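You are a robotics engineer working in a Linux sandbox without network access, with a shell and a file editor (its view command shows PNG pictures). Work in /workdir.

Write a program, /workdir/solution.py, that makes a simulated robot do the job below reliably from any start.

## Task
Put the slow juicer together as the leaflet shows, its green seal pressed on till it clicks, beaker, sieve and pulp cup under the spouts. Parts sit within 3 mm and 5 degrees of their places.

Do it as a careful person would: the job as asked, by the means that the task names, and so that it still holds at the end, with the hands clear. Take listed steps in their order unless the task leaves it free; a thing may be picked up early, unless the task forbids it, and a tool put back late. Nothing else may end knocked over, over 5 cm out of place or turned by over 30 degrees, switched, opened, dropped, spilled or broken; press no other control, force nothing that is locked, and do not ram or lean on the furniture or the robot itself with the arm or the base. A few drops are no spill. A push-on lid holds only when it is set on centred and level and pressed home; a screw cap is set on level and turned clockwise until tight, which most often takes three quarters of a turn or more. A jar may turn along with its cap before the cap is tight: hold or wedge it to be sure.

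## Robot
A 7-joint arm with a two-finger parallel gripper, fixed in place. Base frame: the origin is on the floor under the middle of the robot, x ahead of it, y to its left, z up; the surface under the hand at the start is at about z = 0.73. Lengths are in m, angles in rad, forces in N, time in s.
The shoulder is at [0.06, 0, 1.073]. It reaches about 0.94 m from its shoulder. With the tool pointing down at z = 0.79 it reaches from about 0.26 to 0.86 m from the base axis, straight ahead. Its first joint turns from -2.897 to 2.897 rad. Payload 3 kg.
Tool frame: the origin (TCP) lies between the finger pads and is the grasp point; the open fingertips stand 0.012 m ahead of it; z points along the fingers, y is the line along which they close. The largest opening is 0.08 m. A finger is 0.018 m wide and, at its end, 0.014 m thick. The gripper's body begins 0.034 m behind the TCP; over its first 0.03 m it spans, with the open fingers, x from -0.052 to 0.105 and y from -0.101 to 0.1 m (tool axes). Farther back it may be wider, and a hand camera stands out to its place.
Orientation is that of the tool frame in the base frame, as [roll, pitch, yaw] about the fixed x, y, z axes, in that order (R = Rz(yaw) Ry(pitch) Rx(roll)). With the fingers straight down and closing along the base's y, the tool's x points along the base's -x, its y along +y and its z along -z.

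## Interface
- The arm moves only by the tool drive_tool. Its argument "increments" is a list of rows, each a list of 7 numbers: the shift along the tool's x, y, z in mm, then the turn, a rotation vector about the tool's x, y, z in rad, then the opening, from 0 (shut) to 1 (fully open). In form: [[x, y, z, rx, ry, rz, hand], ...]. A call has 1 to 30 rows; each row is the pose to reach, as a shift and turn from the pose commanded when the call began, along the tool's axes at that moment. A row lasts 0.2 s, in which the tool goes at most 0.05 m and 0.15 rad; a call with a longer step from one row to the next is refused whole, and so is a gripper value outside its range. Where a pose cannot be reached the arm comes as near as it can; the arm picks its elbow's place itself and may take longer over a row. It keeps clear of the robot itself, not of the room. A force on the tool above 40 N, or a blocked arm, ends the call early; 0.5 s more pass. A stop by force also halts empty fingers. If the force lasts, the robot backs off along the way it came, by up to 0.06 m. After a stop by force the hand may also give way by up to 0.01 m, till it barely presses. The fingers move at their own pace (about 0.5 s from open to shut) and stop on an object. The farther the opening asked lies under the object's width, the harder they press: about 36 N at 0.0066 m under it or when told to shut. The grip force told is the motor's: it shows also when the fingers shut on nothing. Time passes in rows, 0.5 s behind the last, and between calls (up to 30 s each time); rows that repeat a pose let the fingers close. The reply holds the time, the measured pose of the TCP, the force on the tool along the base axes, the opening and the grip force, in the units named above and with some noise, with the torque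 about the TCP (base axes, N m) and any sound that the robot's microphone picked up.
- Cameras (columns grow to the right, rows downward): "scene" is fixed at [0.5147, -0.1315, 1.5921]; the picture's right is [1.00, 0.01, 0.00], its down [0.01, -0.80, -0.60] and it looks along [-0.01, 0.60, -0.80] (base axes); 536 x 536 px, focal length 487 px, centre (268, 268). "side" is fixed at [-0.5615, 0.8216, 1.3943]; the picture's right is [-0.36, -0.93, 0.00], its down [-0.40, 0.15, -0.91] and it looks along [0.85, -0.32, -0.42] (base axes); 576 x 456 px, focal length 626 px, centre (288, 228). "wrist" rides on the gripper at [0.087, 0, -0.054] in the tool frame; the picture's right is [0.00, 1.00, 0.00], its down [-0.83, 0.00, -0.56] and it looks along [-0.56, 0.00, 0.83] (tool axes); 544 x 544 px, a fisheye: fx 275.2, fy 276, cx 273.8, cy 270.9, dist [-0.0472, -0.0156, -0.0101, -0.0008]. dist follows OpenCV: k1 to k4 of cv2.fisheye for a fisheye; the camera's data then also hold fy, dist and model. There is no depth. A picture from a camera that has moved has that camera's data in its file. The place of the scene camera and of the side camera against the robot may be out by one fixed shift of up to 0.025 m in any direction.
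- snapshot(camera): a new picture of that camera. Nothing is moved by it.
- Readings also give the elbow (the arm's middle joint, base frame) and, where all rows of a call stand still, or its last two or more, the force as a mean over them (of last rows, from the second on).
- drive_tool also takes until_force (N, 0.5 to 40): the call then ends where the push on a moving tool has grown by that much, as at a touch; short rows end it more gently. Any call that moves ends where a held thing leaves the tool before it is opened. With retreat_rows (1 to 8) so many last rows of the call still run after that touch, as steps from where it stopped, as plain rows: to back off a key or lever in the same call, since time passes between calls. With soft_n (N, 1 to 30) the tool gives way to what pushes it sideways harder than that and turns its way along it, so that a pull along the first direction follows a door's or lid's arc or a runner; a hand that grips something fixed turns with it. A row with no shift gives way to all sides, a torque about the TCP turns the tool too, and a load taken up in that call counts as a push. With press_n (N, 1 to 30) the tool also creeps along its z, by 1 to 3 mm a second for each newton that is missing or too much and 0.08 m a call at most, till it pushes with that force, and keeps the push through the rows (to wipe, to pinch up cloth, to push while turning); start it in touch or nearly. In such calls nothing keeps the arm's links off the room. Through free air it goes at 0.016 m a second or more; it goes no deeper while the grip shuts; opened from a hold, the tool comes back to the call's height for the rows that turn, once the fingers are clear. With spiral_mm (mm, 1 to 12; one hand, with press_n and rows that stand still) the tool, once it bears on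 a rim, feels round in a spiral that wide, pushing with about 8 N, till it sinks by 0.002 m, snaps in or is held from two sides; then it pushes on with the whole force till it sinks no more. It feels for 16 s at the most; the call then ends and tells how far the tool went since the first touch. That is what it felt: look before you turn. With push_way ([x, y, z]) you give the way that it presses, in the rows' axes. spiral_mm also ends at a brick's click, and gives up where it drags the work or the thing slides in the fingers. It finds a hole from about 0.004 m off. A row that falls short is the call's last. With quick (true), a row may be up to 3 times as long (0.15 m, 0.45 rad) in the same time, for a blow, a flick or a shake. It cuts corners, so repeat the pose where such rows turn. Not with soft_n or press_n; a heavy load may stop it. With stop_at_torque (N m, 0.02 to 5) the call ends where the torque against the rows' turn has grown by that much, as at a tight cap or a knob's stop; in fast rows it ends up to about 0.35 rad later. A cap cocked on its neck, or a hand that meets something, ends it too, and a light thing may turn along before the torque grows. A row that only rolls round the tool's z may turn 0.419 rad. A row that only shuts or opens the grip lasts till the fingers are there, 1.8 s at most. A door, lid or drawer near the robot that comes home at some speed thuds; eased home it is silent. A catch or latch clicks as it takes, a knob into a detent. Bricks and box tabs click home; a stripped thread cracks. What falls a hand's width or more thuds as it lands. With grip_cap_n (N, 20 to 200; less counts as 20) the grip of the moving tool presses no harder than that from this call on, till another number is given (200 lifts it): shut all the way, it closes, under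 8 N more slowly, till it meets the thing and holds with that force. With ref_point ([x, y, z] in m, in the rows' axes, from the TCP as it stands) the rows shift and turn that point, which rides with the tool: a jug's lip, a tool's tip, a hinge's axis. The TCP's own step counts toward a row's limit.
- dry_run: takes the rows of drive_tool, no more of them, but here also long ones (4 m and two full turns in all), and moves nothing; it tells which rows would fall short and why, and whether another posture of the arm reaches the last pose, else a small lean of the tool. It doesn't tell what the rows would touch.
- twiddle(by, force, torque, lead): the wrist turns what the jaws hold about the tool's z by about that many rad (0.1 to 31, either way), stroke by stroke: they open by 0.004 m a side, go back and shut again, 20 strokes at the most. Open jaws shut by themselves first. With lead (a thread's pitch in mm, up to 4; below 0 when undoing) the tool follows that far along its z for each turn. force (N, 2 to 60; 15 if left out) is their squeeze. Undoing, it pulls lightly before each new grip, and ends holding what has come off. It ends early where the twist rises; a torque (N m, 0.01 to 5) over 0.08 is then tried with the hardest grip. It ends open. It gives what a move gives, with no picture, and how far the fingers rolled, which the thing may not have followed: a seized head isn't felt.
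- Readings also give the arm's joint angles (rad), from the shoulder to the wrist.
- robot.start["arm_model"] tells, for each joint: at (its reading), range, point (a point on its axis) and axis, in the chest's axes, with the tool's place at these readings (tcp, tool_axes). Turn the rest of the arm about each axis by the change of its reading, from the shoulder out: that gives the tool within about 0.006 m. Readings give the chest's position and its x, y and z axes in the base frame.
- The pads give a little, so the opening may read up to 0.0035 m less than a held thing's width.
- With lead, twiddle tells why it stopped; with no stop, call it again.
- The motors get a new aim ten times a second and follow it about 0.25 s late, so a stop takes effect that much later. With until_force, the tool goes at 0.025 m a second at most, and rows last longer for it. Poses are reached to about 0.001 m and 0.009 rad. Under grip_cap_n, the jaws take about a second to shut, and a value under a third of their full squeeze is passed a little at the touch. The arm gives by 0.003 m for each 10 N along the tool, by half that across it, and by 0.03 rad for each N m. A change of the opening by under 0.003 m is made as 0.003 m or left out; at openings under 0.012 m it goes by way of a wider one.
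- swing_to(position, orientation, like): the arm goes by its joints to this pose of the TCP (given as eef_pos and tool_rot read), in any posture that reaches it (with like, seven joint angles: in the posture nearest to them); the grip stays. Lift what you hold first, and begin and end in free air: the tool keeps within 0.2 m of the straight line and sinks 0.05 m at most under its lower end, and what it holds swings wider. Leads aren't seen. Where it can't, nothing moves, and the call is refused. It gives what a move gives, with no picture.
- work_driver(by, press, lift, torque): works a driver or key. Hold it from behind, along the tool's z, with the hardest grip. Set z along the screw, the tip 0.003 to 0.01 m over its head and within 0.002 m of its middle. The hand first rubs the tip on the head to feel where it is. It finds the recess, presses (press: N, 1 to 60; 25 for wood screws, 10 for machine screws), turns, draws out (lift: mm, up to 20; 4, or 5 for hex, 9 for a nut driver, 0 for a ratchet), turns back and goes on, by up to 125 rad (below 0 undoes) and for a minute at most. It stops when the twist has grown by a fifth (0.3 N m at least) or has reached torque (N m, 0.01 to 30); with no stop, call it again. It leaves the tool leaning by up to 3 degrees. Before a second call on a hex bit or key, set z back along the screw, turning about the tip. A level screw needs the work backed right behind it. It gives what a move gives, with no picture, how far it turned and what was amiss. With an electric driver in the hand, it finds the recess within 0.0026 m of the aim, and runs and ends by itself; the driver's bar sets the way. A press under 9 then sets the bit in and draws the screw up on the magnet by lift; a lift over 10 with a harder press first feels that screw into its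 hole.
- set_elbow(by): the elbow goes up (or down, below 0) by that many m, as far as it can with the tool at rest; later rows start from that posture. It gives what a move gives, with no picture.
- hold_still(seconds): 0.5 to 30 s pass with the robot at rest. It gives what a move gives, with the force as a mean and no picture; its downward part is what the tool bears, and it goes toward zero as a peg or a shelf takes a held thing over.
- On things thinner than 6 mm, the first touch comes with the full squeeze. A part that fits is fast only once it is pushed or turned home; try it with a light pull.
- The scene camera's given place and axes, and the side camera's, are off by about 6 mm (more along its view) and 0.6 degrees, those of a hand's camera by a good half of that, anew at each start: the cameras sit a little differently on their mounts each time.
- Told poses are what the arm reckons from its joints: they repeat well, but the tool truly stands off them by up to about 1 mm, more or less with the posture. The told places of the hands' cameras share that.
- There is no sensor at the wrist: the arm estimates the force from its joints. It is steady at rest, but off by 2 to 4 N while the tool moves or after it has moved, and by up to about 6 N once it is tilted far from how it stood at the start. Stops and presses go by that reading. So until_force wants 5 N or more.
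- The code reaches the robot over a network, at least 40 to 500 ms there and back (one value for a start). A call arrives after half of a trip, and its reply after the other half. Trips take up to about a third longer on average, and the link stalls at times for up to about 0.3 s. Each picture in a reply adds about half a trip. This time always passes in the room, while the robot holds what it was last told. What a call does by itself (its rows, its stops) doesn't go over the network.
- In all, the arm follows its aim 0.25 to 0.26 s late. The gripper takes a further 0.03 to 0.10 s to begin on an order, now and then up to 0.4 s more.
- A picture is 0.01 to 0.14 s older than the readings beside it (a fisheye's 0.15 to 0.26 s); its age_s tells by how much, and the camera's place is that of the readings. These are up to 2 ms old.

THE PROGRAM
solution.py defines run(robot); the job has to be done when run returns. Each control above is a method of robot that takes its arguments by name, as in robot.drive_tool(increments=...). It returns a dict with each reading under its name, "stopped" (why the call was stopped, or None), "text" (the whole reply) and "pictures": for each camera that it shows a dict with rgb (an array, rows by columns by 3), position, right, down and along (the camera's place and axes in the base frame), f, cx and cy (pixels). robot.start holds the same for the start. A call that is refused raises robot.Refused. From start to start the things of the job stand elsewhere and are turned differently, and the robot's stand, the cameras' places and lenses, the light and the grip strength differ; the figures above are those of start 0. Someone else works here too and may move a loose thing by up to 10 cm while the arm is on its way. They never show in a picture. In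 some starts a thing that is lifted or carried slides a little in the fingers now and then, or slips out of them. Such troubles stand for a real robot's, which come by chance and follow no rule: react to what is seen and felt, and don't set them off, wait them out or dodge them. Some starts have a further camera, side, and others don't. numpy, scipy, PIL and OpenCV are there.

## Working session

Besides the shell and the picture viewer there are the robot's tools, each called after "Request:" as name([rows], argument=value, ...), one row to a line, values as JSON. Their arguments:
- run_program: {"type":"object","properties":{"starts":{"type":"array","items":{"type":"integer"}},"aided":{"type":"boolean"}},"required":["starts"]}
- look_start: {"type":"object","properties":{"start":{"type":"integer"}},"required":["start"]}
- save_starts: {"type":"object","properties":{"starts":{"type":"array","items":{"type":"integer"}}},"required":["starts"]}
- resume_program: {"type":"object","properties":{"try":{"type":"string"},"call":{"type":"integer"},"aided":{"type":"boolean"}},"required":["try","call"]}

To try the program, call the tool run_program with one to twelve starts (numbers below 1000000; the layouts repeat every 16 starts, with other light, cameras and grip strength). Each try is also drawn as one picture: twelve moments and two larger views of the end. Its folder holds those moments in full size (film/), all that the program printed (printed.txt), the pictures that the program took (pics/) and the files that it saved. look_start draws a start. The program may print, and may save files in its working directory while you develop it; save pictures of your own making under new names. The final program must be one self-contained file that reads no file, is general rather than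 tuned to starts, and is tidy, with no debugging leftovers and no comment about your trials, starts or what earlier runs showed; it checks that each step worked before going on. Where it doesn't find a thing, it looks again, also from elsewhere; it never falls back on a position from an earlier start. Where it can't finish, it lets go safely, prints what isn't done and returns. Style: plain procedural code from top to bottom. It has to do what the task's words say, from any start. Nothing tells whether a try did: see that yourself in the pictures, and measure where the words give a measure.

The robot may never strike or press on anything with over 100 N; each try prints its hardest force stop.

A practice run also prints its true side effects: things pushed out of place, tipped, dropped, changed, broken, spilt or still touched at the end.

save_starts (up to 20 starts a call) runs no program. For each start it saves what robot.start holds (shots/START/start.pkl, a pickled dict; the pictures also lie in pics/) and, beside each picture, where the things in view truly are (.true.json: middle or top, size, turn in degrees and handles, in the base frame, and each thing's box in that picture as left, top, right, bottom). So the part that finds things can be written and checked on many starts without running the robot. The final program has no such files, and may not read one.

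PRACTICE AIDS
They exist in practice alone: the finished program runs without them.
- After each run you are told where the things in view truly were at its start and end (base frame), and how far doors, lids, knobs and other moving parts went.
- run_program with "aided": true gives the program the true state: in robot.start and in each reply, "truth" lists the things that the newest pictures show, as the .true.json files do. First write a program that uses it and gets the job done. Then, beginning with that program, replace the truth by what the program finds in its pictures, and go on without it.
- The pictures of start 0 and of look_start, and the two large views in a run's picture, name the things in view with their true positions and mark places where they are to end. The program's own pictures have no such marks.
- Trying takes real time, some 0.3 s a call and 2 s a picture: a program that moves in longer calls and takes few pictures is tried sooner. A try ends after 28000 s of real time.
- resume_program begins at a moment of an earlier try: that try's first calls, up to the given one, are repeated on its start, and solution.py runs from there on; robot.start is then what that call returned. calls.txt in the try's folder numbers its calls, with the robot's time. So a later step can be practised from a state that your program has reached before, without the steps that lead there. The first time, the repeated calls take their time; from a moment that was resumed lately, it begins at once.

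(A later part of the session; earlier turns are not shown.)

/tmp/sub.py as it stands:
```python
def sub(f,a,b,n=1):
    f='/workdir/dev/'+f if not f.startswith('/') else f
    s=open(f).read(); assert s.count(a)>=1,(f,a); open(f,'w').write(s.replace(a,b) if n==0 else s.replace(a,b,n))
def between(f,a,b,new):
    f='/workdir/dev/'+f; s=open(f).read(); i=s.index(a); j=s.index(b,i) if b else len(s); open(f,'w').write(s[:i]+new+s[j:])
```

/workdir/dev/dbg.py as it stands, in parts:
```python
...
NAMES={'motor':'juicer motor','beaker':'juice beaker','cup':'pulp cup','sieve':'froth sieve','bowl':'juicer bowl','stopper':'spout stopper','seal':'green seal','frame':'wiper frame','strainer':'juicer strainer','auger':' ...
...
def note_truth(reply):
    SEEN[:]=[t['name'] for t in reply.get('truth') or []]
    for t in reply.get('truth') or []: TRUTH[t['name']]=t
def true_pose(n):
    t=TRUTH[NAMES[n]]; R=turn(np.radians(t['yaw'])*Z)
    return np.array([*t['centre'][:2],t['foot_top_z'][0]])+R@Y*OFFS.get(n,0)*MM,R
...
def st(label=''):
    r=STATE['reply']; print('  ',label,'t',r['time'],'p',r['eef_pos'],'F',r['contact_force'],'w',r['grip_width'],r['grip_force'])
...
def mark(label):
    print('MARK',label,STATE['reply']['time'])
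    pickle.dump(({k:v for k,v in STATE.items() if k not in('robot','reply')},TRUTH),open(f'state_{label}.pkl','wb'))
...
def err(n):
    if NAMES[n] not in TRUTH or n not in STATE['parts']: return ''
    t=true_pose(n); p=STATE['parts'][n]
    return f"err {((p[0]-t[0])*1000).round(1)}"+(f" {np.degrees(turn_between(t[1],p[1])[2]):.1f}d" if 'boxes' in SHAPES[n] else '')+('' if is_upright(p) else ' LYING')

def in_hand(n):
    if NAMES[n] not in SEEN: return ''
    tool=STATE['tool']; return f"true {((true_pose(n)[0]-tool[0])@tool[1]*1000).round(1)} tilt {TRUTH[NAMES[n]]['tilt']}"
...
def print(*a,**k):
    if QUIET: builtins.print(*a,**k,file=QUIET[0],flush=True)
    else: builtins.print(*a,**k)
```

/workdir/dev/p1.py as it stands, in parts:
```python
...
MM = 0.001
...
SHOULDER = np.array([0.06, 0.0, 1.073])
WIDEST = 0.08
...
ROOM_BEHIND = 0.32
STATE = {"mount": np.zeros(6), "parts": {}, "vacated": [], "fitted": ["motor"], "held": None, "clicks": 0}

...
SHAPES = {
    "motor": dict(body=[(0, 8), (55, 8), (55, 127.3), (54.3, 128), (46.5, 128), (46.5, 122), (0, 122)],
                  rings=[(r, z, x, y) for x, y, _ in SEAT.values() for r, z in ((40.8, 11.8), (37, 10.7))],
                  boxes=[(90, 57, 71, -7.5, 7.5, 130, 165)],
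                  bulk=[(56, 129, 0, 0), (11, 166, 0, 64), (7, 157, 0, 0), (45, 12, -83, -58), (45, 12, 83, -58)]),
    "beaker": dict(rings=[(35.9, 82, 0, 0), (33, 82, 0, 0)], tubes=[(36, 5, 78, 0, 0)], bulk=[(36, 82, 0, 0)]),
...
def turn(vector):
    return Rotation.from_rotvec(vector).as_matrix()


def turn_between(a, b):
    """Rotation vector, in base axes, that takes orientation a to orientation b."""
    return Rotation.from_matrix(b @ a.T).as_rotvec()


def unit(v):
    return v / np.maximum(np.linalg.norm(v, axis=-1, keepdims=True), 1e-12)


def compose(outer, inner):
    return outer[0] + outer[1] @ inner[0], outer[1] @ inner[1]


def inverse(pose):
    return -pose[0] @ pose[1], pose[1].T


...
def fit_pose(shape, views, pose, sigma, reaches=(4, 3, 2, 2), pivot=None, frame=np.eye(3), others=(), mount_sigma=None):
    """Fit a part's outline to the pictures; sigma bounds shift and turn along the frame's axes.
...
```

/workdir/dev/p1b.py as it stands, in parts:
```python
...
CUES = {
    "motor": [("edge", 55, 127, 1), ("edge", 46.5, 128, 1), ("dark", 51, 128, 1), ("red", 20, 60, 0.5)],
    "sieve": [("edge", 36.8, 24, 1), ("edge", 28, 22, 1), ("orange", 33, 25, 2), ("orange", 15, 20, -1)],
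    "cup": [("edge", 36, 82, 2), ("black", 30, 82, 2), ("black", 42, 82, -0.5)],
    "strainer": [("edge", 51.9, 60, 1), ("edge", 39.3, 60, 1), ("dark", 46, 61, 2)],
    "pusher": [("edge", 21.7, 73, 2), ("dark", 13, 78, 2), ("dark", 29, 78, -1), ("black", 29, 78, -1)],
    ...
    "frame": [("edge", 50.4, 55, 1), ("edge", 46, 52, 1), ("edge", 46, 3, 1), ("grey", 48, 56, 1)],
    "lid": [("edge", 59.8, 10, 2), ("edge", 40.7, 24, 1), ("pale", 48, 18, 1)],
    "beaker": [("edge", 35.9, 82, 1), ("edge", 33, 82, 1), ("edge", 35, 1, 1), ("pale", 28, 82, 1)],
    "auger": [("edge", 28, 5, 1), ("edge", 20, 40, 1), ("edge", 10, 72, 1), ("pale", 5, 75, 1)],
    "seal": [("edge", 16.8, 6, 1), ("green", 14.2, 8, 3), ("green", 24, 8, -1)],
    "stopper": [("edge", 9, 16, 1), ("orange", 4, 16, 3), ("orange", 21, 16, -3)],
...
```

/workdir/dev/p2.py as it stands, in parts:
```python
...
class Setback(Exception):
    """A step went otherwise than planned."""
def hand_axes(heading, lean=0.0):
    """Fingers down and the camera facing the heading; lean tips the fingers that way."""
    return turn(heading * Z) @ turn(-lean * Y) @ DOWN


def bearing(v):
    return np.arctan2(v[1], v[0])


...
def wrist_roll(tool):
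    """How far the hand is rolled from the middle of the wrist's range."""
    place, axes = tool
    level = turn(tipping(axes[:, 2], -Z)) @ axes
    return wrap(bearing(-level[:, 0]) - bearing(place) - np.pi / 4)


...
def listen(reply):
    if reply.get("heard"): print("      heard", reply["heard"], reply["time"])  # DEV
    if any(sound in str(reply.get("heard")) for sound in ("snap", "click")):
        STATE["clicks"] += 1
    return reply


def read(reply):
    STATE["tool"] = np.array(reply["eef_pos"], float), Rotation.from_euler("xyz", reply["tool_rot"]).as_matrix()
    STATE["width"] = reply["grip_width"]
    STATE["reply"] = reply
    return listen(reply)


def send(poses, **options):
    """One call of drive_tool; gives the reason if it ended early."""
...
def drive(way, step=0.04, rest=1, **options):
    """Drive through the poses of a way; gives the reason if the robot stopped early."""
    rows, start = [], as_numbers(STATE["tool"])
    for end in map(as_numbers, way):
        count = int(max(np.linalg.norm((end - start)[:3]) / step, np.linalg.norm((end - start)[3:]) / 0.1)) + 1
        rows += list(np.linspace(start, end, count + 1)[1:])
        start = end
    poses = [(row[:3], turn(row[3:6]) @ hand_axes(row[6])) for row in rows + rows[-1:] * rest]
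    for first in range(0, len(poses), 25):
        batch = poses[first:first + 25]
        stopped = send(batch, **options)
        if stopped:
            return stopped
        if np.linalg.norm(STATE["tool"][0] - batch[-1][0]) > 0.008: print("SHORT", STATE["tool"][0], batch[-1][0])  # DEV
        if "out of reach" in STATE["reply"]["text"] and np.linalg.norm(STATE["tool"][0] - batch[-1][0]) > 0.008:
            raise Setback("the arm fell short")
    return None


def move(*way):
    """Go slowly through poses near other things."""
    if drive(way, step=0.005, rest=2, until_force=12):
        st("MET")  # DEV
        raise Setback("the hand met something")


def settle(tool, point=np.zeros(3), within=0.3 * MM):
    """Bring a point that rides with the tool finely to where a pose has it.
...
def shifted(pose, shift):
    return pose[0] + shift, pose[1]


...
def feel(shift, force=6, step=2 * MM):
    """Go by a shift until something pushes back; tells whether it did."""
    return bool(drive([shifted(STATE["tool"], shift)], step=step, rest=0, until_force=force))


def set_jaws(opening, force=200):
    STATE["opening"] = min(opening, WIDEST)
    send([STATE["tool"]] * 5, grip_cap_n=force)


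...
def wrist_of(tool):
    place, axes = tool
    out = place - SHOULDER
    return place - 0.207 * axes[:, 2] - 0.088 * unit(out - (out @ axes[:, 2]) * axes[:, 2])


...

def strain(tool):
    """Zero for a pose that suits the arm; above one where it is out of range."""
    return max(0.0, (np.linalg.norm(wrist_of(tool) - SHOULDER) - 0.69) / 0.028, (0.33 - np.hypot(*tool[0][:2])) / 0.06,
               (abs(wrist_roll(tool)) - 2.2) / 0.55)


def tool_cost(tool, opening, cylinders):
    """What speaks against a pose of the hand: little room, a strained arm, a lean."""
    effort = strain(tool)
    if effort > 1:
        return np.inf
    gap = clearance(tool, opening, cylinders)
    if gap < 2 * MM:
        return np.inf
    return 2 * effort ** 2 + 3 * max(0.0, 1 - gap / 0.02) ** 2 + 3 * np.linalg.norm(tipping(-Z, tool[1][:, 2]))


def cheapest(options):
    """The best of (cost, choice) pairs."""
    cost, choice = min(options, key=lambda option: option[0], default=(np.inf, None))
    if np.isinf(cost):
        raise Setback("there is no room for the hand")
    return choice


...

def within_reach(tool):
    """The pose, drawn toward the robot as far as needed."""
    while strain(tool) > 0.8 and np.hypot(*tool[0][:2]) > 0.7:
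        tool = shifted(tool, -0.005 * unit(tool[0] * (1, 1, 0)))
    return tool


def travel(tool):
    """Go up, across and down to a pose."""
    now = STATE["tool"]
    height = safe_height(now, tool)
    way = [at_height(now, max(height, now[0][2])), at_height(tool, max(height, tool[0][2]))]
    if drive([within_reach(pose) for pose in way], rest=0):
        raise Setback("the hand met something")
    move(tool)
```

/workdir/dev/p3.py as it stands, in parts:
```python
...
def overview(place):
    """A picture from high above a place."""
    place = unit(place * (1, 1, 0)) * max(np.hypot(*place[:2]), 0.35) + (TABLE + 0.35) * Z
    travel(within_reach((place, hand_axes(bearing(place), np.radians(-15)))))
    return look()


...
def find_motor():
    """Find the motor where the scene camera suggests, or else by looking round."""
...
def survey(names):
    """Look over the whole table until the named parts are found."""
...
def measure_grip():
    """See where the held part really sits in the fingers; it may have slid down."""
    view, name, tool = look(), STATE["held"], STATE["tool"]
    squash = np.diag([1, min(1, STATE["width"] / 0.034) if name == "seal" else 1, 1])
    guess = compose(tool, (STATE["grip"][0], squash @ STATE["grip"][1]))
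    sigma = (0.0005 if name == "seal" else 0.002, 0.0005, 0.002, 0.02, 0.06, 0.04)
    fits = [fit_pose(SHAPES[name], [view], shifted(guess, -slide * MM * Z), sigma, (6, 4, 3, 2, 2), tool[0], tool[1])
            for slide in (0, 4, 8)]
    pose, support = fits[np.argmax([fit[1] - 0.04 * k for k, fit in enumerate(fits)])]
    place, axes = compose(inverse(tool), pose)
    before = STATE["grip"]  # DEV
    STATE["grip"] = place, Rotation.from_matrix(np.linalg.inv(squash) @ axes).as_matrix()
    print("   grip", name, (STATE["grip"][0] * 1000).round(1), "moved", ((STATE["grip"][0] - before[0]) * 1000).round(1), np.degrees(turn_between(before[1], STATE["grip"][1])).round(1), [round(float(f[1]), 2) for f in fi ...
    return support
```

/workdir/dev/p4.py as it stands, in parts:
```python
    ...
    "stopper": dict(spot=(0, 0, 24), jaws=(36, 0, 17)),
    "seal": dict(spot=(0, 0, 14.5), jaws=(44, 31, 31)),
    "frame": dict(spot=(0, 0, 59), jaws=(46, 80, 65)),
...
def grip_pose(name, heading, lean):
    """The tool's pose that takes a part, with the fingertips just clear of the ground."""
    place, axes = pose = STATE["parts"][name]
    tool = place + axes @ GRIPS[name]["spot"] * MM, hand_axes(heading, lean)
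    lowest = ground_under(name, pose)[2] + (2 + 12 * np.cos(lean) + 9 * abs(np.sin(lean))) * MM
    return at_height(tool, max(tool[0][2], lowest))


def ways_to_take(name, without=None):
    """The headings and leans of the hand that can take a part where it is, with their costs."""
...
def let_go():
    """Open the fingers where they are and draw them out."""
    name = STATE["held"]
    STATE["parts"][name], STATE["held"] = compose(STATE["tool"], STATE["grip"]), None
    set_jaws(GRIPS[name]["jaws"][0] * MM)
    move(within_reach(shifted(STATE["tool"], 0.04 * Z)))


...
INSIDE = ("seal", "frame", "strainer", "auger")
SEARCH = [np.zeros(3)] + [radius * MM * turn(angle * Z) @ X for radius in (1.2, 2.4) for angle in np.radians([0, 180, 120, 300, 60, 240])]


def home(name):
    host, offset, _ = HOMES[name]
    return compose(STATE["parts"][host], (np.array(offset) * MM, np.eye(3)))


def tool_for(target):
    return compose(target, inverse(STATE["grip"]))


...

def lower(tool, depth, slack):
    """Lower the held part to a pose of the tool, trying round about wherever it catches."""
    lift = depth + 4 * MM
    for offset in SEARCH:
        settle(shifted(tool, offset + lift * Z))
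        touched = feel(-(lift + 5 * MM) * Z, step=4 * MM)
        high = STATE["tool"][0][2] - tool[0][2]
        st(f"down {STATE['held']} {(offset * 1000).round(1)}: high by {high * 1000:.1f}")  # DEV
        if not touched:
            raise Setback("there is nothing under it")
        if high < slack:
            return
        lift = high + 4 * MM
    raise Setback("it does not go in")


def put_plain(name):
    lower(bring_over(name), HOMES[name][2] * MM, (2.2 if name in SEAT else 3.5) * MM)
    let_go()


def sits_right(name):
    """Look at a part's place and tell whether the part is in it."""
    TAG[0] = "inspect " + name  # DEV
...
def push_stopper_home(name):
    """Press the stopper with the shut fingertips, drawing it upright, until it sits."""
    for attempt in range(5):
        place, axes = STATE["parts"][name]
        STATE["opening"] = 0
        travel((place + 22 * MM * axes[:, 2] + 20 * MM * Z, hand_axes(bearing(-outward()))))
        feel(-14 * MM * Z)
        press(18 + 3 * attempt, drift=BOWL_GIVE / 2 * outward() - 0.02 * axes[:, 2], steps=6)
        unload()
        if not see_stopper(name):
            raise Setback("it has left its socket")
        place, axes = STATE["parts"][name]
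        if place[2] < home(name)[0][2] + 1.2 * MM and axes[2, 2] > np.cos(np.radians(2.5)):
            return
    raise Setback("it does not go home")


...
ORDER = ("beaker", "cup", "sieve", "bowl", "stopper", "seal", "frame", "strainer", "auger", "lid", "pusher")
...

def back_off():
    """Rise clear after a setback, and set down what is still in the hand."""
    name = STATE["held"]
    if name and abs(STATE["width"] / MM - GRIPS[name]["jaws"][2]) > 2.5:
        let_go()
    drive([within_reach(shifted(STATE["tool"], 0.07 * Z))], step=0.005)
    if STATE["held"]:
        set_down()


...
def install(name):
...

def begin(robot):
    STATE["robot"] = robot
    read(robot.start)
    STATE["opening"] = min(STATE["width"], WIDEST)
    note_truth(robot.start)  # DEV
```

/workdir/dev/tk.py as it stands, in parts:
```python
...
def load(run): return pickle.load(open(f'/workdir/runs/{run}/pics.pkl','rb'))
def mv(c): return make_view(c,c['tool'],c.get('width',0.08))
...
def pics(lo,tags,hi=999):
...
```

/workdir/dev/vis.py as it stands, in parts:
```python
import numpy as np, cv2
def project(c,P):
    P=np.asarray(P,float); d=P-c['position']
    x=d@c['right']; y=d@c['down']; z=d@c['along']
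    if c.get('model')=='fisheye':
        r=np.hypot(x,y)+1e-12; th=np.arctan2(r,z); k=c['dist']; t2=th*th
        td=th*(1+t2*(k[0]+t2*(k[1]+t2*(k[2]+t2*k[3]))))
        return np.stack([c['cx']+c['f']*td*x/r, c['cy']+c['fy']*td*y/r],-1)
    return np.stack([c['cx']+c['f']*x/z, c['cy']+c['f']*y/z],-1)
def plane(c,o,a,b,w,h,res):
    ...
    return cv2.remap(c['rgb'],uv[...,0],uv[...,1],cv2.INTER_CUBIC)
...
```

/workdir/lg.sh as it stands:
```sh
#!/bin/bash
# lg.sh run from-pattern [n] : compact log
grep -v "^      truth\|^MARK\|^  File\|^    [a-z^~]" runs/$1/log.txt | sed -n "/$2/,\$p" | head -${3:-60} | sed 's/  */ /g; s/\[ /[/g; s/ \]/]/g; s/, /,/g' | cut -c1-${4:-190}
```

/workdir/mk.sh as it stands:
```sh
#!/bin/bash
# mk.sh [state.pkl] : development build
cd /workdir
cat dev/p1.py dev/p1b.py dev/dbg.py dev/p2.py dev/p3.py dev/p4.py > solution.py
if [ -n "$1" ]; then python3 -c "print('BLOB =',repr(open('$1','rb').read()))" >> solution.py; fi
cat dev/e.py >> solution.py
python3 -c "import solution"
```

```bash
cd /workdir; ./lg.sh 048_start43 "take bowl" 40 200; echo; ./lg.sh 048_start37 "take bowl" 22 200; cat /tmp/t18.py
```

```text
 take bowl [46. 0.] err [-1.2 -0.7 0.7] 2.1d [(0.56,0.42)]
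 gripped bowl t 289.4 p [0.2891,0.5513,0.8012] F [-0.8,-0.3,2.0] w 0.0035 31.2
 grip bowl [0.8 54.1 67.1] moved [-0.6 -0.7 0.6] [0.5 -0.2 -0.2] [0.44,0.35,0.19] true [0.2 53.7 67.7] tilt 0
 down bowl [0. 0. 0.]: high by 35.2 t 305.6 p [0.581,0.4343,0.9539] F [0.0,1.6,-1.0] w 0.0035 31.1
 down bowl [1.2 0. 0.]: high by 36.2 t 317.2 p [0.5825,0.4339,0.9549] F [-0.8,-0.4,1.2] w 0.0035 31.0
 down bowl [-1.2 0. 0.]: high by 36.4 t 322.9 p [0.5797,0.4337,0.9551] F [-0.5,0.4,-0.4] w 0.0035 30.9
 down bowl [-0.6 1. 0.]: high by 31.1 t 325.9 p [0.5799,0.4347,0.9498] F [-1.0,1.0,-0.4] w 0.0035 30.7
 down bowl [0.6 -1. 0.]: high by 34.4 t 328.7 p [0.5815,0.4318,0.9531] F [-0.5,0.5,-0.9] w 0.0035 30.7
 down bowl [0.6 1. 0.]: high by 33.9 t 335.9 p [0.5813,0.4352,0.9526] F [-0.3,-0.3,0.5] w 0.0035 30.7
 down bowl [-0.6 -1. 0.]: high by 34.6 t 344.5 p [0.58,0.4329,0.9533] F [-0.5,0.2,0.1] w 0.0035 30.9
 down bowl [2.4 0. 0.]: high by 34.6 t 357.1 p [0.5837,0.4333,0.9533] F [-0.8,0.9,0.0] w 0.0035 30.9
 down bowl [-2.4 0. 0.]: high by 31.8 t 364.6 p [0.5785,0.4345,0.9505] F [-0.9,1.1,-1.2] w 0.0035 31.1
 down bowl [-1.2 2.1 0.]: high by 33.2 t 377.2 p [0.5793,0.4351,0.9519] F [-0.8,1.5,-2.6] w 0.0035 30.6
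 down bowl [1.2 -2.1 0.]: high by 33.5 t 390.2 p [0.5825,0.4321,0.9522] F [-1.1,-1.3,-0.1] w 0.0035 30.9
 down bowl [1.2 2.1 0.]: high by 33.9 t 395.9 p [0.5823,0.4354,0.9526] F [-0.2,0.1,1.0] w 0.0035 31.2
 down bowl [-1.2 -2.1 0.]: high by 34.5 t 401.5 p [0.58,0.4315,0.9532] F [-0.4,-0.5,-0.3] w 0.0035 30.7
bowl: it does not go in
 set down bowl high by 0.4 t 420.7 p [0.2887,0.5511,0.8017] F [-2.0,2.3,-1.2] w 0.0035 31.2
 take bowl [45. 0.] err [-1.2 -0.2 0.7] 1.6d [(0.56,0.41)]
 gripped bowl t 446.9 p [0.2895,0.5526,0.8008] F [-0.2,0.0,1.7] w 0.0035 31.1
 grip bowl [1.1 54. 66.9] moved [-0.8 -0.4 0.7] [0.4 -0.2 0.2] [0.43,0.32,0.19] true [0.3 53.7 67.6] tilt 0
 down bowl [0. 0. 0.]: high by 35.7 t 463.7 p [0.5811,0.434,0.9543] F [-1.9,2.4,-1.8] w 0.0035 31.1
 down bowl [1.2 0. 0.]: high by 36.1 t 469.5 p [0.5821,0.4336,0.9547] F [-0.8,0.8,-1.3] w 0.0035 30.7
 down bowl [-1.2 0. 0.]: high by 31.1 t 472.6 p [0.5792,0.4344,0.9497] F [0.2,0.6,-0.4] w 0.0035 31.0
 down bowl [-0.6 1. 0.]: high by 31.2 t 478.3 p [0.5799,0.4349,0.9498] F [-2.4,2.2,-1.1] w 0.0035 31.3
 down bowl [0.6 -1. 0.]: high by 34.9 t 486.6 p [0.5818,0.4331,0.9535] F [0.9,-0.3,0.4] w 0.0035 31.2
 down bowl [0.6 1. 0.]: high by 35.3 t 498.0 p [0.5814,0.4347,0.9539] F [-0.9,0.2,-1.8] w 0.0035 31.0
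 down bowl [-0.6 -1. 0.]: high by 33.9 t 501.0 p [0.5805,0.4331,0.9525] F [0.7,1.1,-0.6] w 0.0035 30.8
 down bowl [2.4 0. 0.]: high by 34.5 t 508.1 p [0.5838,0.4336,0.9531] F [0.4,0.0,-1.2] w 0.0035 30.7
 down bowl [-2.4 0. 0.]: high by 32.0 t 514.4 p [0.5787,0.4344,0.9506] F [-1.2,0.0,-0.9] w 0.0035 31.2
 down bowl [-1.2 2.1 0.]: high by 32.8 t 524.4 p [0.5794,0.4355,0.9514] F [0.6,-2.2,-0.2] w 0.0035 30.9
 down bowl [1.2 -2.1 0.]: high by 33.3 t 537.2 p [0.5827,0.4321,0.9519] F [0.3,-1.0,-0.2] w 0.0035 31.4
 down bowl [1.2 2.1 0.]: high by 35.0 t 542.8 p [0.5819,0.4353,0.9536] F [0.3,1.5,-0.8] w 0.0035 31.3
 down bowl [-1.2 -2.1 0.]: high by 33.1 t 547.3 p [0.5796,0.4324,0.9517] F [0.1,1.5,-0.9] w 0.0035 30.9
bowl: it does not go in
 set down bowl high by 0.2 t 566.8 p [0.2887,0.5516,0.8014] F [-1.4,1.3,0.6] w 0.0035 31.2
 take bowl [45. 0.] err [-1. -0. 0.7] 2.5d [(0.53,0.38)]
 gripped bowl t 590.9 p [0.2899,0.5527,0.8015] F [0.3,-0.6,2.0] w 0.0035 30.8
 stop 592.6 stopped in row 7: the held thing left the tool; the commanded pose is now the measured one [0.2898,0.5526,0.8278] [0.7,-0.7,-1.3]
bowl: it slipped from the fingers

 take bowl [46. 0.] err [-0.6 -0.5 0.3] 2.2d [(0.56,0.51)]
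 gripped bowl t 261.6 p [0.1474,0.4806,0.8005] F [-0.3,0.1,1.2] w 0.0036 25.9
 grip bowl [1.8 53.8 66.8] moved [-0.3 -0.2 0.3] [0. -0.2 -0.3] [0.43,0.39,0.2] true [0.7 53. 67.3] tilt 0
 down bowl [0. 0. 0.]: high by 36.6 t 285.5 p [0.4394,0.3633,0.955] F [-0.9,-0.3,-1.2] w 0.0036 26.4
 down bowl [1.2 0. 0.]: high by 36.3 t 288.4 p [0.4409,0.3631,0.9547] F [-0.3,-1.1,-0.7] w 0.0036 25.9
 down bowl [-1.2 0. 0.]: high by 30.4 t 301.5 p [0.4382,0.3634,0.9488] F [0.0,2.1,-0.9] w 0.0036 25.5
 down bowl [-0.6 1. 0.]: high by 32.6 t 307.1 p [0.4388,0.3635,0.951] F [0.3,1.8,0.5] w 0.0038 25.9
 down bowl [0.6 -1. 0.]: high by 35.5 t 312.6 p [0.4402,0.3616,0.9539] F [1.8,0.3,-0.6] w 0.0036 26.1
 down bowl [0.6 1. 0.]: high by 33.5 t 315.7 p [0.4394,0.3641,0.9519] F [1.1,1.3,-1.2] w 0.0036 25.8
 down bowl [-0.6 -1. 0.]: high by 34.6 t 328.2 p [0.4388,0.3618,0.953] F [0.7,-0.4,-1.7] w 0.0036 26.0
 down bowl [2.4 0. 0.]: high by 34.6 t 338.3 p [0.4421,0.3633,0.953] F [1.1,0.0,-0.3] w 0.0036 25.4
 down bowl [-2.4 0. 0.]: high by 32.3 t 346.9 p [0.4375,0.3634,0.9507] F [-0.6,0.7,-0.6] w 0.0036 25.9
 down bowl [-1.2 2.1 0.]: high by 34.4 t 351.0 p [0.4387,0.3651,0.9528] F [0.0,-1.8,-0.8] w 0.0036 25.5
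 down bowl [1.2 -2.1 0.]: high by 33.8 t 353.9 p [0.441,0.3612,0.9522] F [-0.1,-1.6,-0.7] w 0.0036 26.0
 down bowl [1.2 2.1 0.]: high by 34.6 t 356.8 p [0.4406,0.3647,0.953] F [0.5,-0.3,-0.4] w 0.0036 26.3
 down bowl [-1.2 -2.1 0.]: high by 33.3 t 363.9 p [0.439,0.361,0.9517] F [0.8,-1.6,2.4] w 0.0036 26.1
bowl: it does not go in
 set down bowl high by 1.9 t 382.6 p [0.1469,0.4799,0.8026] F [1.5,-1.2,1.0] w 0.0036 25.9
 take bowl [45. 0.] err [-0.8 -0.3 0.3] 1.9d [(0.58,0.52)]
 gripped bowl t 413.4 p [0.1495,0.4825,0.8] F [-0.9,-1.7,3.2] w 0.0036 26.1
 grip bowl [1. 53.7 66.1] moved [0. -0.3 0.3] [0.3 -0.4 -0.6] [0.43,0.4,0.2] true [0.2 54.1 66.7] tilt 1
 down bowl [0. 0. 0.]: high by 36.7 t 430.2 p [0.4395,0.3631,0.9544] F [2.1,-0.3,-1.1] w 0.0036 26.0
exec(open('/workdir/dev/tk.py').read())
for r,c in pics(43,['take bowl','locate bowl','put bowl']):
    if 'juicer bowl' not in TRUTH: continue
    v=mv(c)
    if c['name']=='put bowl':
        p,s=fit_pose(SHAPES['bowl'],[v],compose(c['tool'],c['grip']),(.002,.0005,.002,.02,.06,.04),(6,4,3,2,2),*c['tool'])
        STATE['parts']['bowl']=p; print(r,'put',err('bowl'),round(s,2))
    elif 'bowl' in c['parts']:
        ok=find('bowl',[v],c['parts']['bowl'][0],.03 if 'take' in c['name'] else .13); print(r,c['name'][:4],ok,err('bowl'),[(round(d[1],2),round(d[2],2)) for d in DBG])
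```

```bash
cd /workdir; grep -h "grip seal\|gripped seal" runs/0[2-4]*/log.txt runs/0[2-4]*/printed.txt | sed 's/  */ /g' | cut -c1-170 | tail -20; grep -h "^   motor" runs/04*/log.txt runs/04*/printed.txt | cut -c1-70; cat > /tmp/t24.py <<'E'
exec(open('/workdir/dev/tk.py').read())
for r,c in pics(41,['put bowl','put lid']):
    n=c['name'][4:]
    if NAMES[n] not in TRUTH: continue
    v=mv(c); tp=true_pose(n); o=[]
    for d in (-3,0,3):
        g=tp[0],turn(np.radians(d)*Z)@tp[1]
        p,s=fit_pose(SHAPES[n],[v],g,(.002,.0005,.002,.02,.06,.04),(6,4,3,2,2),*c['tool'])
        STATE['parts'][n]=p; o.append(err(n)[4:]+f' {s:.2f}')
    print(r,n,' | '.join(o))
E
python3 /tmp/t24.py | sed 's/  */ /g'
```

```text
 gripped seal t 966.1 p [0.5594, 0.6407, 0.7472] F [0.4, 0.1, 0.1] w 0.0314 1.9
 gripped seal t 1015.8 p [0.179, 0.5182, 0.7486] F [-1.0, -0.7, 0.7] w 0.0314 1.8
 grip seal [-0.1 0.3 19.7] moved [-0.6 0.1 5.1] [-0. -2.1 -0. ] [0.29, 0.61, 0.33] true [-0.1 0.2 19.1] tilt 0
 gripped seal t 502.1 p [0.3449, 0.716, 0.7464] F [0.6, -0.1, -0.4] w 0.0313 0.4
 grip seal [ 2.7 -0.5 16.7] moved [ 2.8 -0.4 0.3] [ 0.4 1.1 -0.1] 0.49
   motor err [-1.1  0.6 -0.1] 0.0d 0.8 7 [-0.8697  2.7471  0.2277  0.2
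   motor err [-0.6 -0.5 -0.1] 0.1d 0.81 7 [-0.7486  0.9388 -1.7985 -6.
   motor err [-0.2 -1.7 -0. ] 0.3d 0.78 7 [ 0.7984 -0.83   -0.8437 -1.
   motor err [-1.6 -0.6  0. ] -0.1d 0.76 6 [ 4.5215  1.4779  3.1622 -5
   motor [470.5633 401.8383 729.8362] tilt [ 0. -0.] yaw -45.3 0.77232
   motor [543.2257 400.6202 729.9646] tilt [-0.  0.] yaw -44.8 0.78502
   motor [401.5169 402.6149 729.7928] tilt [0. 0.] yaw -44.8 0.8002699
   motor [542.0778 403.0477 729.9672] tilt [0. 0.] yaw -44.3 0.7815754
   motor [507.4886 437.9333 730.0964] tilt [-0. -0.] yaw -44.3 0.78425
   motor [542.4751 401.0482 729.9265] tilt [-0.  0.] yaw -45.0 0.78858
   motor [543.5248 402.0648 730.1298] tilt [0. 0.] yaw -44.8 0.8023503
   motor [543.2324 470.4733 729.8058] tilt [-0. -0.] yaw -44.7 0.79514
   motor err [ 0.1 -1.6 -0.4] 0.2d 0.81 7 [ 0.7877 -0.0304 -3.6713 -2.
   motor err [ 0.1 -1.7 -0.7] 0.3d 0.81 7 [ 0.5838 -0.6172 -3.7228 -4.
043_13 bowl [-0.5 -1.2 0.8] -2.6d 0.49 | [-0.6 -1.6 0.9] 0.5d 0.58 | [-0.6 -1.5 0.8] 0.6d 0.56
047_13 lid [ 0. -0.9 -0.4] -2.3d 0.62 | [ 0. -0.8 -0.4] -0.1d 0.60 | [-0. -0.8 -0.4] 1.7d 0.61
048_32 bowl [-0.7 0.3 0.9] -0.4d 0.60 | [-0.7 0.3 0.8] -0.2d 0.61 | [-0.6 0.7 0.7] 3.0d 0.55
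048_32 bowl [-0.6 0.1 1. ] -0.6d 0.55 | [-0.6 0.1 1. ] -0.3d 0.56 | [-0.5 0.2 0.9] 0.9d 0.54
048_32 bowl [-0.5 0.1 1. ] -2.0d 0.54 | [-0.5 0.1 1. ] 0.4d 0.58 | [-0.5 0.2 1. ] 4.0d 0.55
048_37 bowl [-1.5 -0.7 0.8] 0.1d 0.51 | [-1.5 -0.7 0.7] 0.2d 0.51 | [-1.4 -0.4 0.6] 3.6d 0.41
048_37 bowl [-0.5 -1.3 0.8] -0.3d 0.51 | [-0.5 -1.2 0.7] -0.1d 0.51 | [-0.4 -0.8 0.6] 3.5d 0.42
048_37 bowl [-0.1 -0.1 0.3] -0.4d 0.52 | [-0.1 -0.1 0.3] -0.3d 0.51 | [-0. 0.2 0.2] 3.3d 0.42
048_43 bowl [-0.8 -0.7 0.9] -0.7d 0.45 | [-0.8 -0.5 0.8] -0.6d 0.48 | [-0.7 -0.4 0.7] 3.8d 0.43
048_43 bowl [-0.9 -0.8 1. ] -0.2d 0.45 | [-1. -0.7 0.9] -0.1d 0.46 | [-0.8 -0.5 0.8] 4.1d 0.42
048_43 bowl [-0.9 -0.9 1.2] -0.5d 0.47 | [-0.9 -0.8 1.1] -0.4d 0.49 | [-0.8 -0.7 1.1] 3.5d 0.43
048_43 bowl [-1.3 -0.6 0.8] -0.6d 0.47 | [-1.4 -0.5 0.7] -0.4d 0.48 | [-1.3 -0.4 0.7] 3.9d 0.41
```

```bash
cd /workdir; grep -E " 79[0-9]\.[0-9]" runs/048_start32/calls.txt | cut -c1-400 | head; cat dev/e1.py; ls runs/048_start32 | head -30; python3 - <<'E'
import pickle
d=pickle.load(open('/workdir/shots/0/start.pkl','rb')); print(d['arm_model'])
E
```

```text
385 791.3 s drive_tool
386 794.0 s drive_tool
387 795.5 s drive_tool
def run(robot):
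    init(robot)
    A=np.array([.427,.357,0])+V*.0142
    o=np.array([.713,.153,0])
    up(.8)
    travel(o+Z*.86,10,1.0,g=.9); exact(o+Z*.8125,yawR(10),step=.01)
    grip(0,5,grip_cap_n=200); st('gripped'); up(.83)
    z0=probe(o,10,.818,.805,'tray')
    travel(A+Z*1.03,45,1.05); L=z0-.734
    for lab,q,h in [('shaft',A,.886),('hub',A+U*.0245,.8746),('floor',A+U*.032,.862),('rim',A+U*.06,.927)]:
        travel(q+Z*(h+L+.006),45,1.03)
        z=probe(q,45,h+L+.006,h+L-.008,lab); print('==',lab,z-L)
    dump()
calls.txt
film
film.png
log.txt
pics
pics.pkl
printed.txt
solution.py
state_beaker.pkl
state_beaker_held.pkl
state_bowl.pkl
state_bowl_held.pkl
state_cup.pkl
state_cup_held.pkl
state_seal_held.pkl
state_sieve.pkl
state_sieve_held.pkl
state_stopper.pkl
state_stopper_held.pkl
state_stopper_in.pkl
state_survey.pkl
{'at': [1.26275, -0.15429, 0.00244, 2.30453, 0.00017, 0.99187, 1.26536], 'range': [[-2.86234, 2.86234], [-1.72788, 1.72788], [-2.86234, 2.86234], [0.10472, 3.03687], [-2.86234, 2.86234], [-0.57596, 3.12414], [-3.64774, 2.07694]], 'point': [[0.06, 0.0, 0.0], [0.06, 0.0, 0.0], [0.0453, -0.0463, 0.3122], [0.0698, 0.0314, 0.3249], [0.1802, 0.3809, 0.1837], [0.1802, 0.3809, 0.1837], [0.2067, 0.4648, 0.0767]], 'axis': [[0.0, 0.0, 1.0], [-0.9529, 0.3033, 0.0], [-0.0466, -0.1465, 0.9881], [-0.9536, 0.301, -0.0004], [0.2521, 0.798, -0.5475], [-0.9536, 0.3011, -0.0002], [0.0001, -0.0004, -1.0]], 'slides': [False, False, False, False, False, False, False], 'tcp': [0.2067, 0.4648, -0.0233], 'tool_axes': [[-1.0, 0.0005, -0.0001], [0.0005, 1.0, -0.0004], [0.0001, -0.0004, -1.0]]}
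```

```bash
cd /workdir; python3 - <<'E'
exec(open('/tmp/sub.py').read())
sub('p2.py','''    STATE["reply"] = reply
    return listen(reply)''','''    STATE["reply"] = reply
    if reply.get("truth"): note_truth(reply)  # DEV
    return listen(reply)''')
sub('p4.py','move(within_reach(shifted(STATE["tool"], 0.04 * Z)))','move(within_reach(shifted(STATE["tool"], 0.06 * Z)))')
E
cat > dev/e.py <<'E'


def run(robot):
    begin(robot); STATE['opening']=WIDEST
    place,axes=STATE['tool']; b=bearing(place); first=True
    for lean in (20,0,-20,-45):
        for z in (0.76,0.86,0.96,1.06):
            o=[]
            for r in np.arange(0.46,0.17,-0.02):
                tool=(r*unit(place*(1,1,0))+z*Z,hand_axes(b,np.radians(lean)))
                t=robot.dry_run(increments=[[*((tool[0]-place)@axes/MM),*(turn_between(axes,tool[1])@axes),1]])['text']
                if first: print(t); first=False; good=t
                if t[:25]!=good[:25]:
                    w=wrist_of(tool)-SHOULDER
                    print(lean,z,'r',round(r,2),'wrist',round(np.linalg.norm(w),3),round(np.hypot(*w[:2]),3),t[:130]); break
    for n in NAMES:
        if NAMES[n] in TRUTH: STATE['parts'][n]=true_pose(n)
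    print(list(STATE['parts']))
    def watch(label):
        note_truth(robot.snapshot(camera='wrist')); print(label,STATE['reply']['time'],STATE['width'],STATE['reply']['grip_force'],in_hand('seal'))
    overview(STATE['parts']['motor'][0]); overview(np.array([.35,.65,0]))
    for n in NAMES:
        if NAMES[n] in TRUTH: STATE['parts'][n]=true_pose(n)
    for width in (31,28.5,26):
        heading,lean=cheapest(ways_to_take('seal')); STATE['opening']=.044
        tool=grip_pose('seal',heading,lean); travel(shifted(tool,.03*Z)); move(tool); set_jaws(width*MM,30); watch(f'gripped {width}')
        move(shifted(tool,.03*Z)); watch('lifted')
        robot.hold_still(seconds=10); watch('waited')
        drive([shifted(tool,.25*Z)]); watch('risen')
        drive([shifted(tool,.25*Z-.2*Y)]); watch('across')
        drive([shifted(tool,.25*Z)]); watch('back')
        drive([shifted(tool,.03*Z)]); move(shifted(tool,.008*Z)); feel(-.009*Z); set_jaws(.044); move(shifted(tool,.03*Z)); watch('free')
        STATE['parts']['seal']=true_pose('seal')
E
./mk.sh
```

```text
(no output)
```

Request:
run_program(starts=[13], aided=true)

```text
start 13: the program ran to its end; ended at 180 s after 268 calls; force stops 0; side effects: none; picture: runs/052_start13/film.png
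truly, at the start (base frame, m): juicer motor middle [0.427, 0.357, 0.812], turned -45.0 degrees; juicer bowl middle [0.147, 0.486, 0.774], turned -45.0 degrees; wiper frame middle [0.207, 0.606, 0.762], turned -45.0 degrees; juicer strainer middle [0.322, 0.54, 0.765], turned -45.0 degrees; auger middle [0.581, 0.021, 0.771], turned -45.0 degrees; chute lid middle [0.5, 0.123, 0.781], turned -45.0 degrees; fruit pusher middle [0.713, 0.153, 0.773], turned -172.0 degrees; spout stopper middle [0.181, 0.346, 0.745], turned 173.0 degrees; juice beaker middle [0.568, 0.224, 0.775], turned -45.0 degrees; pulp cup middle [0.646, 0.093, 0.775], turned -147.0 degrees; froth sieve middle [0.67, 0.27, 0.747], turned 41.0 degrees; green seal middle [0.346, 0.717, 0.734], turned 33.0 degrees; left draining tray middle [0.224, 0.532, 0.736], turned -45.0 degrees; right draining tray middle [0.603, 0.153, 0.736], turned -45.0 degrees; juicer leaflet middle [0.761, 0.651, 1.033], turned -46.0 degrees
truly, at the end (base frame, m): juicer motor middle [0.427, 0.357, 0.812], turned -45.0 degrees; juicer bowl middle [0.147, 0.486, 0.774], turned -45.0 degrees; wiper frame middle [0.207, 0.606, 0.762], turned -45.0 degrees; juicer strainer middle [0.322, 0.54, 0.765], turned -45.0 degrees; auger middle [0.581, 0.021, 0.771], turned -45.0 degrees; chute lid middle [0.5, 0.123, 0.781], turned -45.0 degrees; fruit pusher middle [0.713, 0.153, 0.773], turned -172.0 degrees; spout stopper middle [0.181, 0.346, 0.745], turned 173.0 degrees; juice beaker middle [0.568, 0.224, 0.775], turned -45.0 degrees; pulp cup middle [0.646, 0.093, 0.775], turned -147.0 degrees; froth sieve middle [0.67, 0.27, 0.747], turned 41.0 degrees; green seal middle [0.346, 0.719, 0.734], turned 36.0 degrees;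 lever board middle [0.426, 0.692, 0.604], turned -45.0 degrees; left draining tray middle [0.224, 0.532, 0.736], turned -45.0 degrees; little teapot middle [0.416, 0.755, 0.48], turned -45.0 degrees; coffee mill middle [0.58, 0.891, 0.982], turned 45.0 degrees
truly, parts that move: coffee mill drawer slides from 0 (shut) to 70 (open) mm: -0 at the start, -0 to -0 on the way, -0 at the end; coffee mill crank turns from 0 (shut) to 360 (open) degrees: -0 at the start, -0 to -0 on the way, -0 at the end
176 0.088 would fall short: row 1 (row 1: joint 2, 4 at its end (1 is at the shoulder); short by 0.008 m and 0.017 rad; no clear posture rea
0 0.76 r 0.24 wrist 0.155 0.113 would fall short: row 1 (row 1: the arm would meet the robot's body; short by 0.012 m and 0.017 rad; no clear posture reaches the 
0 0.86 r 0.3 wrist 0.172 0.172 would fall short: row 1 (row 1: the arm would meet the robot's body; short by 0.022 m and 0.052 rad; another posture of the arm re
0 0.96 r 0.26 wrist 0.162 0.132 would fall short: row 1 (row 1: the arm would meet the robot's body; short by 0.019 m and 0.052 rad; no clear posture reaches the 
0 1.06 r 0.18 wrist 0.202 0.054 would fall short: row 1 (row 1: the arm would meet the robot's body; short by 0.013 m and 0.035 rad; no clear posture reaches the 
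-20 0.76 r 0.2 wrist 0.173 0.148 would fall short: row 1 (row 1: the arm would meet the robot's body; short by 0.039 m and 0.07 rad; no clear posture reaches the l
-20 0.86 r 0.24 wrist 0.188 0.188 would fall short: row 1 (row 1: the arm would meet the robot's body; short by 0.008 m and 0.017 rad; no clear posture reaches the 
-20 0.96 r 0.2 wrist 0.185 0.148 would fall short: row 1 (row 1: the arm would meet the robot's body; short by 0.019 m and 0.035 rad; no clear posture reaches the 
['motor', 'beaker', 'cup', 'sieve', 'bowl', 'stopper', 'seal', 'frame', 'strainer', 'auger', 'lid', 'pusher']
gripped 31 62.5 0.0313 1.2 true [ 0.   0.6 14.5] tilt 0
lifted 65.3 0.0313 0.8 true [ 0.2 -0.4 16.4] tilt 0
waited 65.3 0.0313 0.8 true [ 0.2 -0.4 16.4] tilt 0
risen 78.7 0.0313 0.0 true [ 0.4 -0.  16.2] tilt 0
across 81.1 0.0313 0.4 true [-0.3  0.1 15.5] tilt 1
back 83.5 0.0313 0.5 true [-0.  -0.3 15.1] tilt 0
free 94.1 0.0443 0.2 true [-0.3  0.1 43.8] tilt 0
gripped 28.5 105.9 0.0288 1.9 true [-0.9  0.1 15.2] tilt 0
lifted 108.5 0.0288 2.1 true [-0.4  0.  15. ] tilt 0
waited 108.5 0.0288 2.1 true [-0.4  0.  15. ] tilt 0
risen 121.8 0.0288 1.1 true [-0.4  0.1 15.6] tilt 0
across 124.0 0.0288 1.6 true [-1.1 -0.3 15.9] tilt 0
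back 126.4 0.0288 1.5 true [-0.5  0.1 14.8] tilt 0
free 137.0 0.0437 0.1 true [-0.4  0.7 44.5] tilt 0
gripped 26 148.8 0.0267 2.2 true [-0.6 -0.1 14.6] tilt 0
lifted 151.4 0.0267 2.2 true [ 0.  -0.1 14.3] tilt 0
waited 151.4 0.0267 2.2 true [ 0.  -0.1 14.3] tilt 0
risen 164.8 0.0267 2.2 true [-0.1  0.2 14.9] tilt 0
across 167.0 0.0267 2.7 true [ 0.5  0.1 15. ] tilt 0
back 169.4 0.0267 2.6 true [ 0.   0.6 14. ] tilt 0
free 179.9 0.0437 0.0 true [-0.9  1.1 43.8] tilt 0
```

```bash
cd /workdir; head -8 runs/052_start13/printed.txt | cut -c1-200; ls runs/052_start13/pics | grep -c png; ls runs/052_start13/pics | head -8; python3 - <<'E'
import cv2,glob,numpy as np
f=sorted(glob.glob('/workdir/runs/052_start13/pics/*wrist.png'))
print(len(f))
ims=[cv2.resize(cv2.imread(f[i])[300:450,190:360],None,fx=2.5,fy=2.5,interpolation=cv2.INTER_CUBIC) for i in (-18,-11,-4)]
cv2.imwrite('/tmp/a.png',np.hstack(ims))
E
```

```text
every row is in reach
20 0.76 r 0.26 wrist 0.162 0.07 would fall short: row 1 (row 1: joint 7 at its end (1 is at the shoulder); short by 0.103 m and 0.209 rad; no clear posture reache
20 0.86 r 0.32 wrist 0.136 0.127 would fall short: row 1 (row 1: joint 4 at its end (1 is at the shoulder); short by 0.035 m and 0.105 rad; another posture of the 
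20 0.96 r 0.36 wrist 0.174 0.166 would fall short: row 1 (row 1: the arm would meet the robot's body; short by 0.007 m and 0.035 rad; another posture of the arm re
20 1.06 r 0.28 wrist 0.176 0.088 would fall short: row 1 (row 1: joint 2, 4 at its end (1 is at the shoulder); short by 0.008 m and 0.017 rad; no clear posture rea
0 0.76 r 0.24 wrist 0.155 0.113 would fall short: row 1 (row 1: the arm would meet the robot's body; short by 0.012 m and 0.017 rad; no clear posture reaches the 
0 0.86 r 0.3 wrist 0.172 0.172 would fall short: row 1 (row 1: the arm would meet the robot's body; short by 0.022 m and 0.052 rad; another posture of the arm re
0 0.96 r 0.26 wrist 0.162 0.132 would fall short: row 1 (row 1: the arm would meet the robot's body; short by 0.019 m and 0.052 rad; no clear posture reaches the 
26
000_scene.json
000_scene.png
000_side.json
000_side.png
000_wrist.json
000_wrist.png
209_wrist.json
209_wrist.png
24
```

View /tmp/a.png

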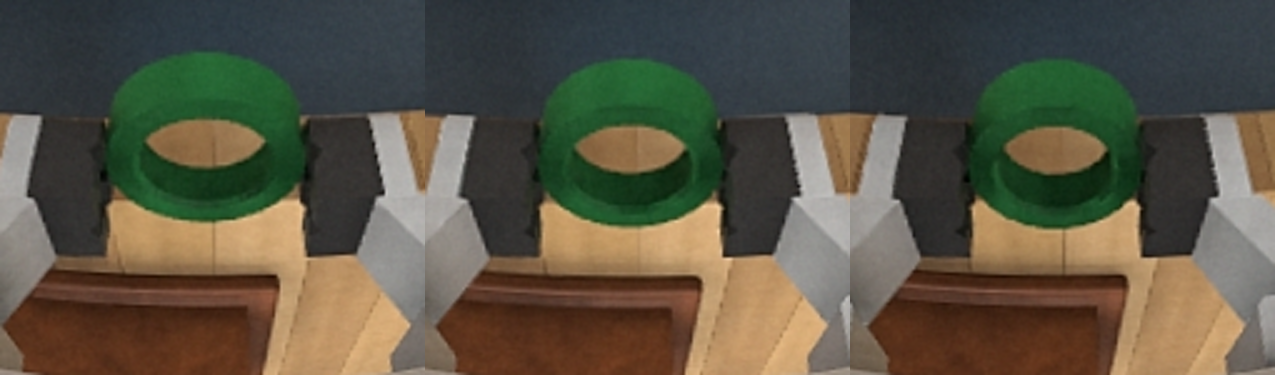

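```bash
cd /workdir; python3 - <<'E'
exec(open('/tmp/sub.py').read())
sub('p4.py','jaws=(44, 31, 31)','jaws=(44, 28, 28.4)')
between('p2.py','def strain','def tool_cost','''def arm_length(tool):
    return np.linalg.norm(wrist_of(tool) - SHOULDER)


def strain(tool):
    """Zero for a pose that suits the arm; above one where it is out of range."""
    return max(0.0, (arm_length(tool) - 0.69) / 0.028, (0.26 - arm_length(tool)) / 0.06, (0.33 - np.hypot(*tool[0][:2])) / 0.06,
               (abs(wrist_roll(tool)) - 2.2) / 0.55)


''')
between('p2.py','def within_reach','def travel','''def within_reach(tool):
    """The pose, moved toward the robot or away from it as far as needed."""
    for _ in range(100):
        if not 0.26 < arm_length(tool) < 0.712:
            tool = shifted(tool, np.sign(0.5 - arm_length(tool)) * 0.005 * unit(tool[0] * (1, 1, 0)))
    return tool


''')
sub('p2.py','print("SHORT", STATE["tool"][0], batch[-1][0])','print("SHORT", STATE["tool"][0], batch[-1][0], STATE["reply"]["text"][:250])')
between('p3.py','    fits = [fit_pose(SHAPES[name], [view], shifted','    place, axes = compose(inverse(tool)','''    guesses = [shifted(guess, -slide * MM * Z) for slide in (0, 4, 8)]
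    guesses += [(guess[0], turn(spin * Z) @ guess[1]) for spin in np.radians([2.5, -2.5]) if "boxes" in SHAPES[name]]
    fits = [fit_pose(SHAPES[name], [view], pose, sigma, (6, 4, 3, 2, 2), tool[0], tool[1]) for pose in guesses]
    pose, support = fits[np.argmax([fit[1] - 0.04 * (k > 0) for k, fit in enumerate(fits)])]
''')
sub('p3.py','it may have slid down.','it may have slid or turned.')
sub('p4.py','''SEARCH = [np.zeros(3)] + [radius * MM * turn(angle * Z) @ X for radius in (1.2, 2.4) for angle in np.radians([0, 180, 120, 300, 60, 240])]
''','''ROUND = [turn(angle * Z) @ X for angle in np.radians([0, 180, 120, 300, 60, 240])]
''')
between('p4.py','def lower','def put_plain','''def lower(tool, depth, slack):
    """Lower the held part to a pose of the tool; where it catches, try it a little turned or shifted."""
    place, axes = compose(tool, STATE["grip"])
    if "boxes" in SHAPES[STATE["held"]]:
        tries = [(place, turn(spin * Z) @ axes) for spin in np.radians([0, 1.5, -1.5, 3, -3])]
        tries += [(place + 1.4 * MM * way, axes) for way in ROUND]
    else:
        tries = [(place, axes)] + [(place + radius * MM * way, axes) for radius in (1.2, 2.4) for way in ROUND]
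    lift = depth + 4 * MM
    for target in tries:
        settle(shifted(tool_for(target), lift * Z), STATE["grip"][0])
        touched = feel(-(lift + 5 * MM) * Z, step=4 * MM)
        high = STATE["tool"][0][2] - tool[0][2]
        st(f"down {STATE['held']} {((target[0] - place)[:2] * 1000).round(1)} {np.degrees(turn_between(axes, target[1])[2]):.1f}: high by {high * 1000:.1f}")  # DEV
        if not touched:
            raise Setback("there is nothing under it")
        if high < slack:
            return
        lift = high + 4 * MM
    raise Setback("it does not go in")


''')
sub('p4.py','np.cos(np.radians(2.5))','np.cos(np.radians(3.5 + attempt))')
sub('p4.py','home(name)[0][2] + 1.2 * MM and','home(name)[0][2] + (0.8 + 0.2 * attempt) * MM and')
sub('p4.py','''    drive([within_reach(shifted(STATE["tool"], 0.07 * Z))], step=0.005)
''','''    rise()
''')
sub('p4.py','''def back_off():''','''def rise():
    """Go slowly up by a hand's breadth, as far as the arm will."""
    start, end = STATE["tool"], within_reach(shifted(STATE["tool"], 0.07 * Z))
    send([(place, start[1]) for place in np.linspace(start[0], end[0], 15)[1:]])


def back_off():''')
between('p4.py','def begin(robot)',None,'''def stand_down():
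    """End with an empty hand, well above everything."""
    if STATE["held"]:
        feel(-0.25 * Z, step=0.01)
        let_go()
    rise()
    rise()


def run(robot):
    STATE.update(robot=robot, mount=np.zeros(6), parts={}, vacated=[], fitted=["motor"], held=None, clicks=0, opening=WIDEST)
    read(robot.start)
    start_dev(robot)  # DEV
    try:
        if "room" in STATE: raise_resume()  # DEV
        find_motor()
        survey([name for name in CUES if name != "motor"])
        mark("survey")  # DEV
        for name in ORDER:
            install(name)
        print("The juicer is put together.")
    except Resume: resume()  # DEV
    except (Setback, robot.Refused) as trouble:
        print(f"Stopped, since {trouble}. Not done:", ", ".join(name for name in ORDER if name not in STATE["done"]))
    finally: end_dev()  # DEV
    stand_down()
''')
sub('p1.py','STATE = {"mount": np.zeros(6), "parts": {}, "vacated": [], "fitted": ["motor"], "held": None, "clicks": 0}','STATE = {}')
sub('p1b.py','''    "lid": [("edge", 59.8, 10, 2), ("edge", 40.7, 24, 1), ("pale", 48, 18, 1)],
    "beaker": [("edge", 35.9, 82, 1), ("edge", 33, 82, 1), ("edge", 35, 1, 1), ("pale", 28, 82, 1)],
''','''    "beaker": [("edge", 35.9, 82, 1), ("edge", 33, 82, 1), ("edge", 35, 1, 1), ("pale", 28, 82, 1)],
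    "lid": [("edge", 59.8, 10, 2), ("edge", 40.7, 24, 1), ("pale", 48, 18, 1)],
''')
E
echo 'STATE.update(mount=np.zeros(6), parts={}, vacated=[], fitted=["motor"], held=None, clicks=0)' >> dev/dbg.py
sed -i 's/for r,c in pics(lo,\[.survey.,.locate.,.take.\])/for r,c in pics(lo,["survey","locate","take"],48)/' /tmp/t20.py
python3 - <<'E'
s=open('/workdir/dev/p4.py').read()
i=s.index('def stand_down'); open('/tmp/p4_tail.txt','w').write(s[i:])
E
(python3 /tmp/t20.py 41 lid 2>&1 | cut -c1-260) > /tmp/o1.txt & (python3 /tmp/t20.py 41 beaker 2>&1 | cut -c1-260 > /tmp/o2.txt); wait; cat /tmp/o1.txt /tmp/o2.txt
```

```text
lid 16 low: 43S:0.59+0.40(2) 16S:0.60+0.42(3) 40S:0.56+0.50(2) 13L:0.62+0.46(0) 19S:0.67+0.42(3) 20S:0.69+0.49(3) 23S:0.68+0.53(1) | med 1.25
    neighbours 17 43n:0.49+0.36(-1) 43n:0.55+0.40(1) 40n:0.55+0.44(1) 43n:0.63+0.44(1) 37n:0.57+0.56(1)
    false: 40n:0.53+0.45 13S:0.53+0.42 32S:0.52+0.41 13S:0.52+0.42 20S:0.51+0.40  wrong: []
beaker 26 low: 43S:0.66+0.40(1) 19S:0.64+0.43(4) 43L:0.72+0.37(4) 16S:0.68+0.48(2) 40S:0.66+0.50(2) 13L:0.70+0.48(1) 20S:0.68+0.52(3) | med 1.26
    neighbours 0 
    false: 13S:0.46+0.40 40S:0.46+0.40 13S:0.46+0.40 24S:0.47+0.37 17S:0.45+0.38  wrong: []
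```

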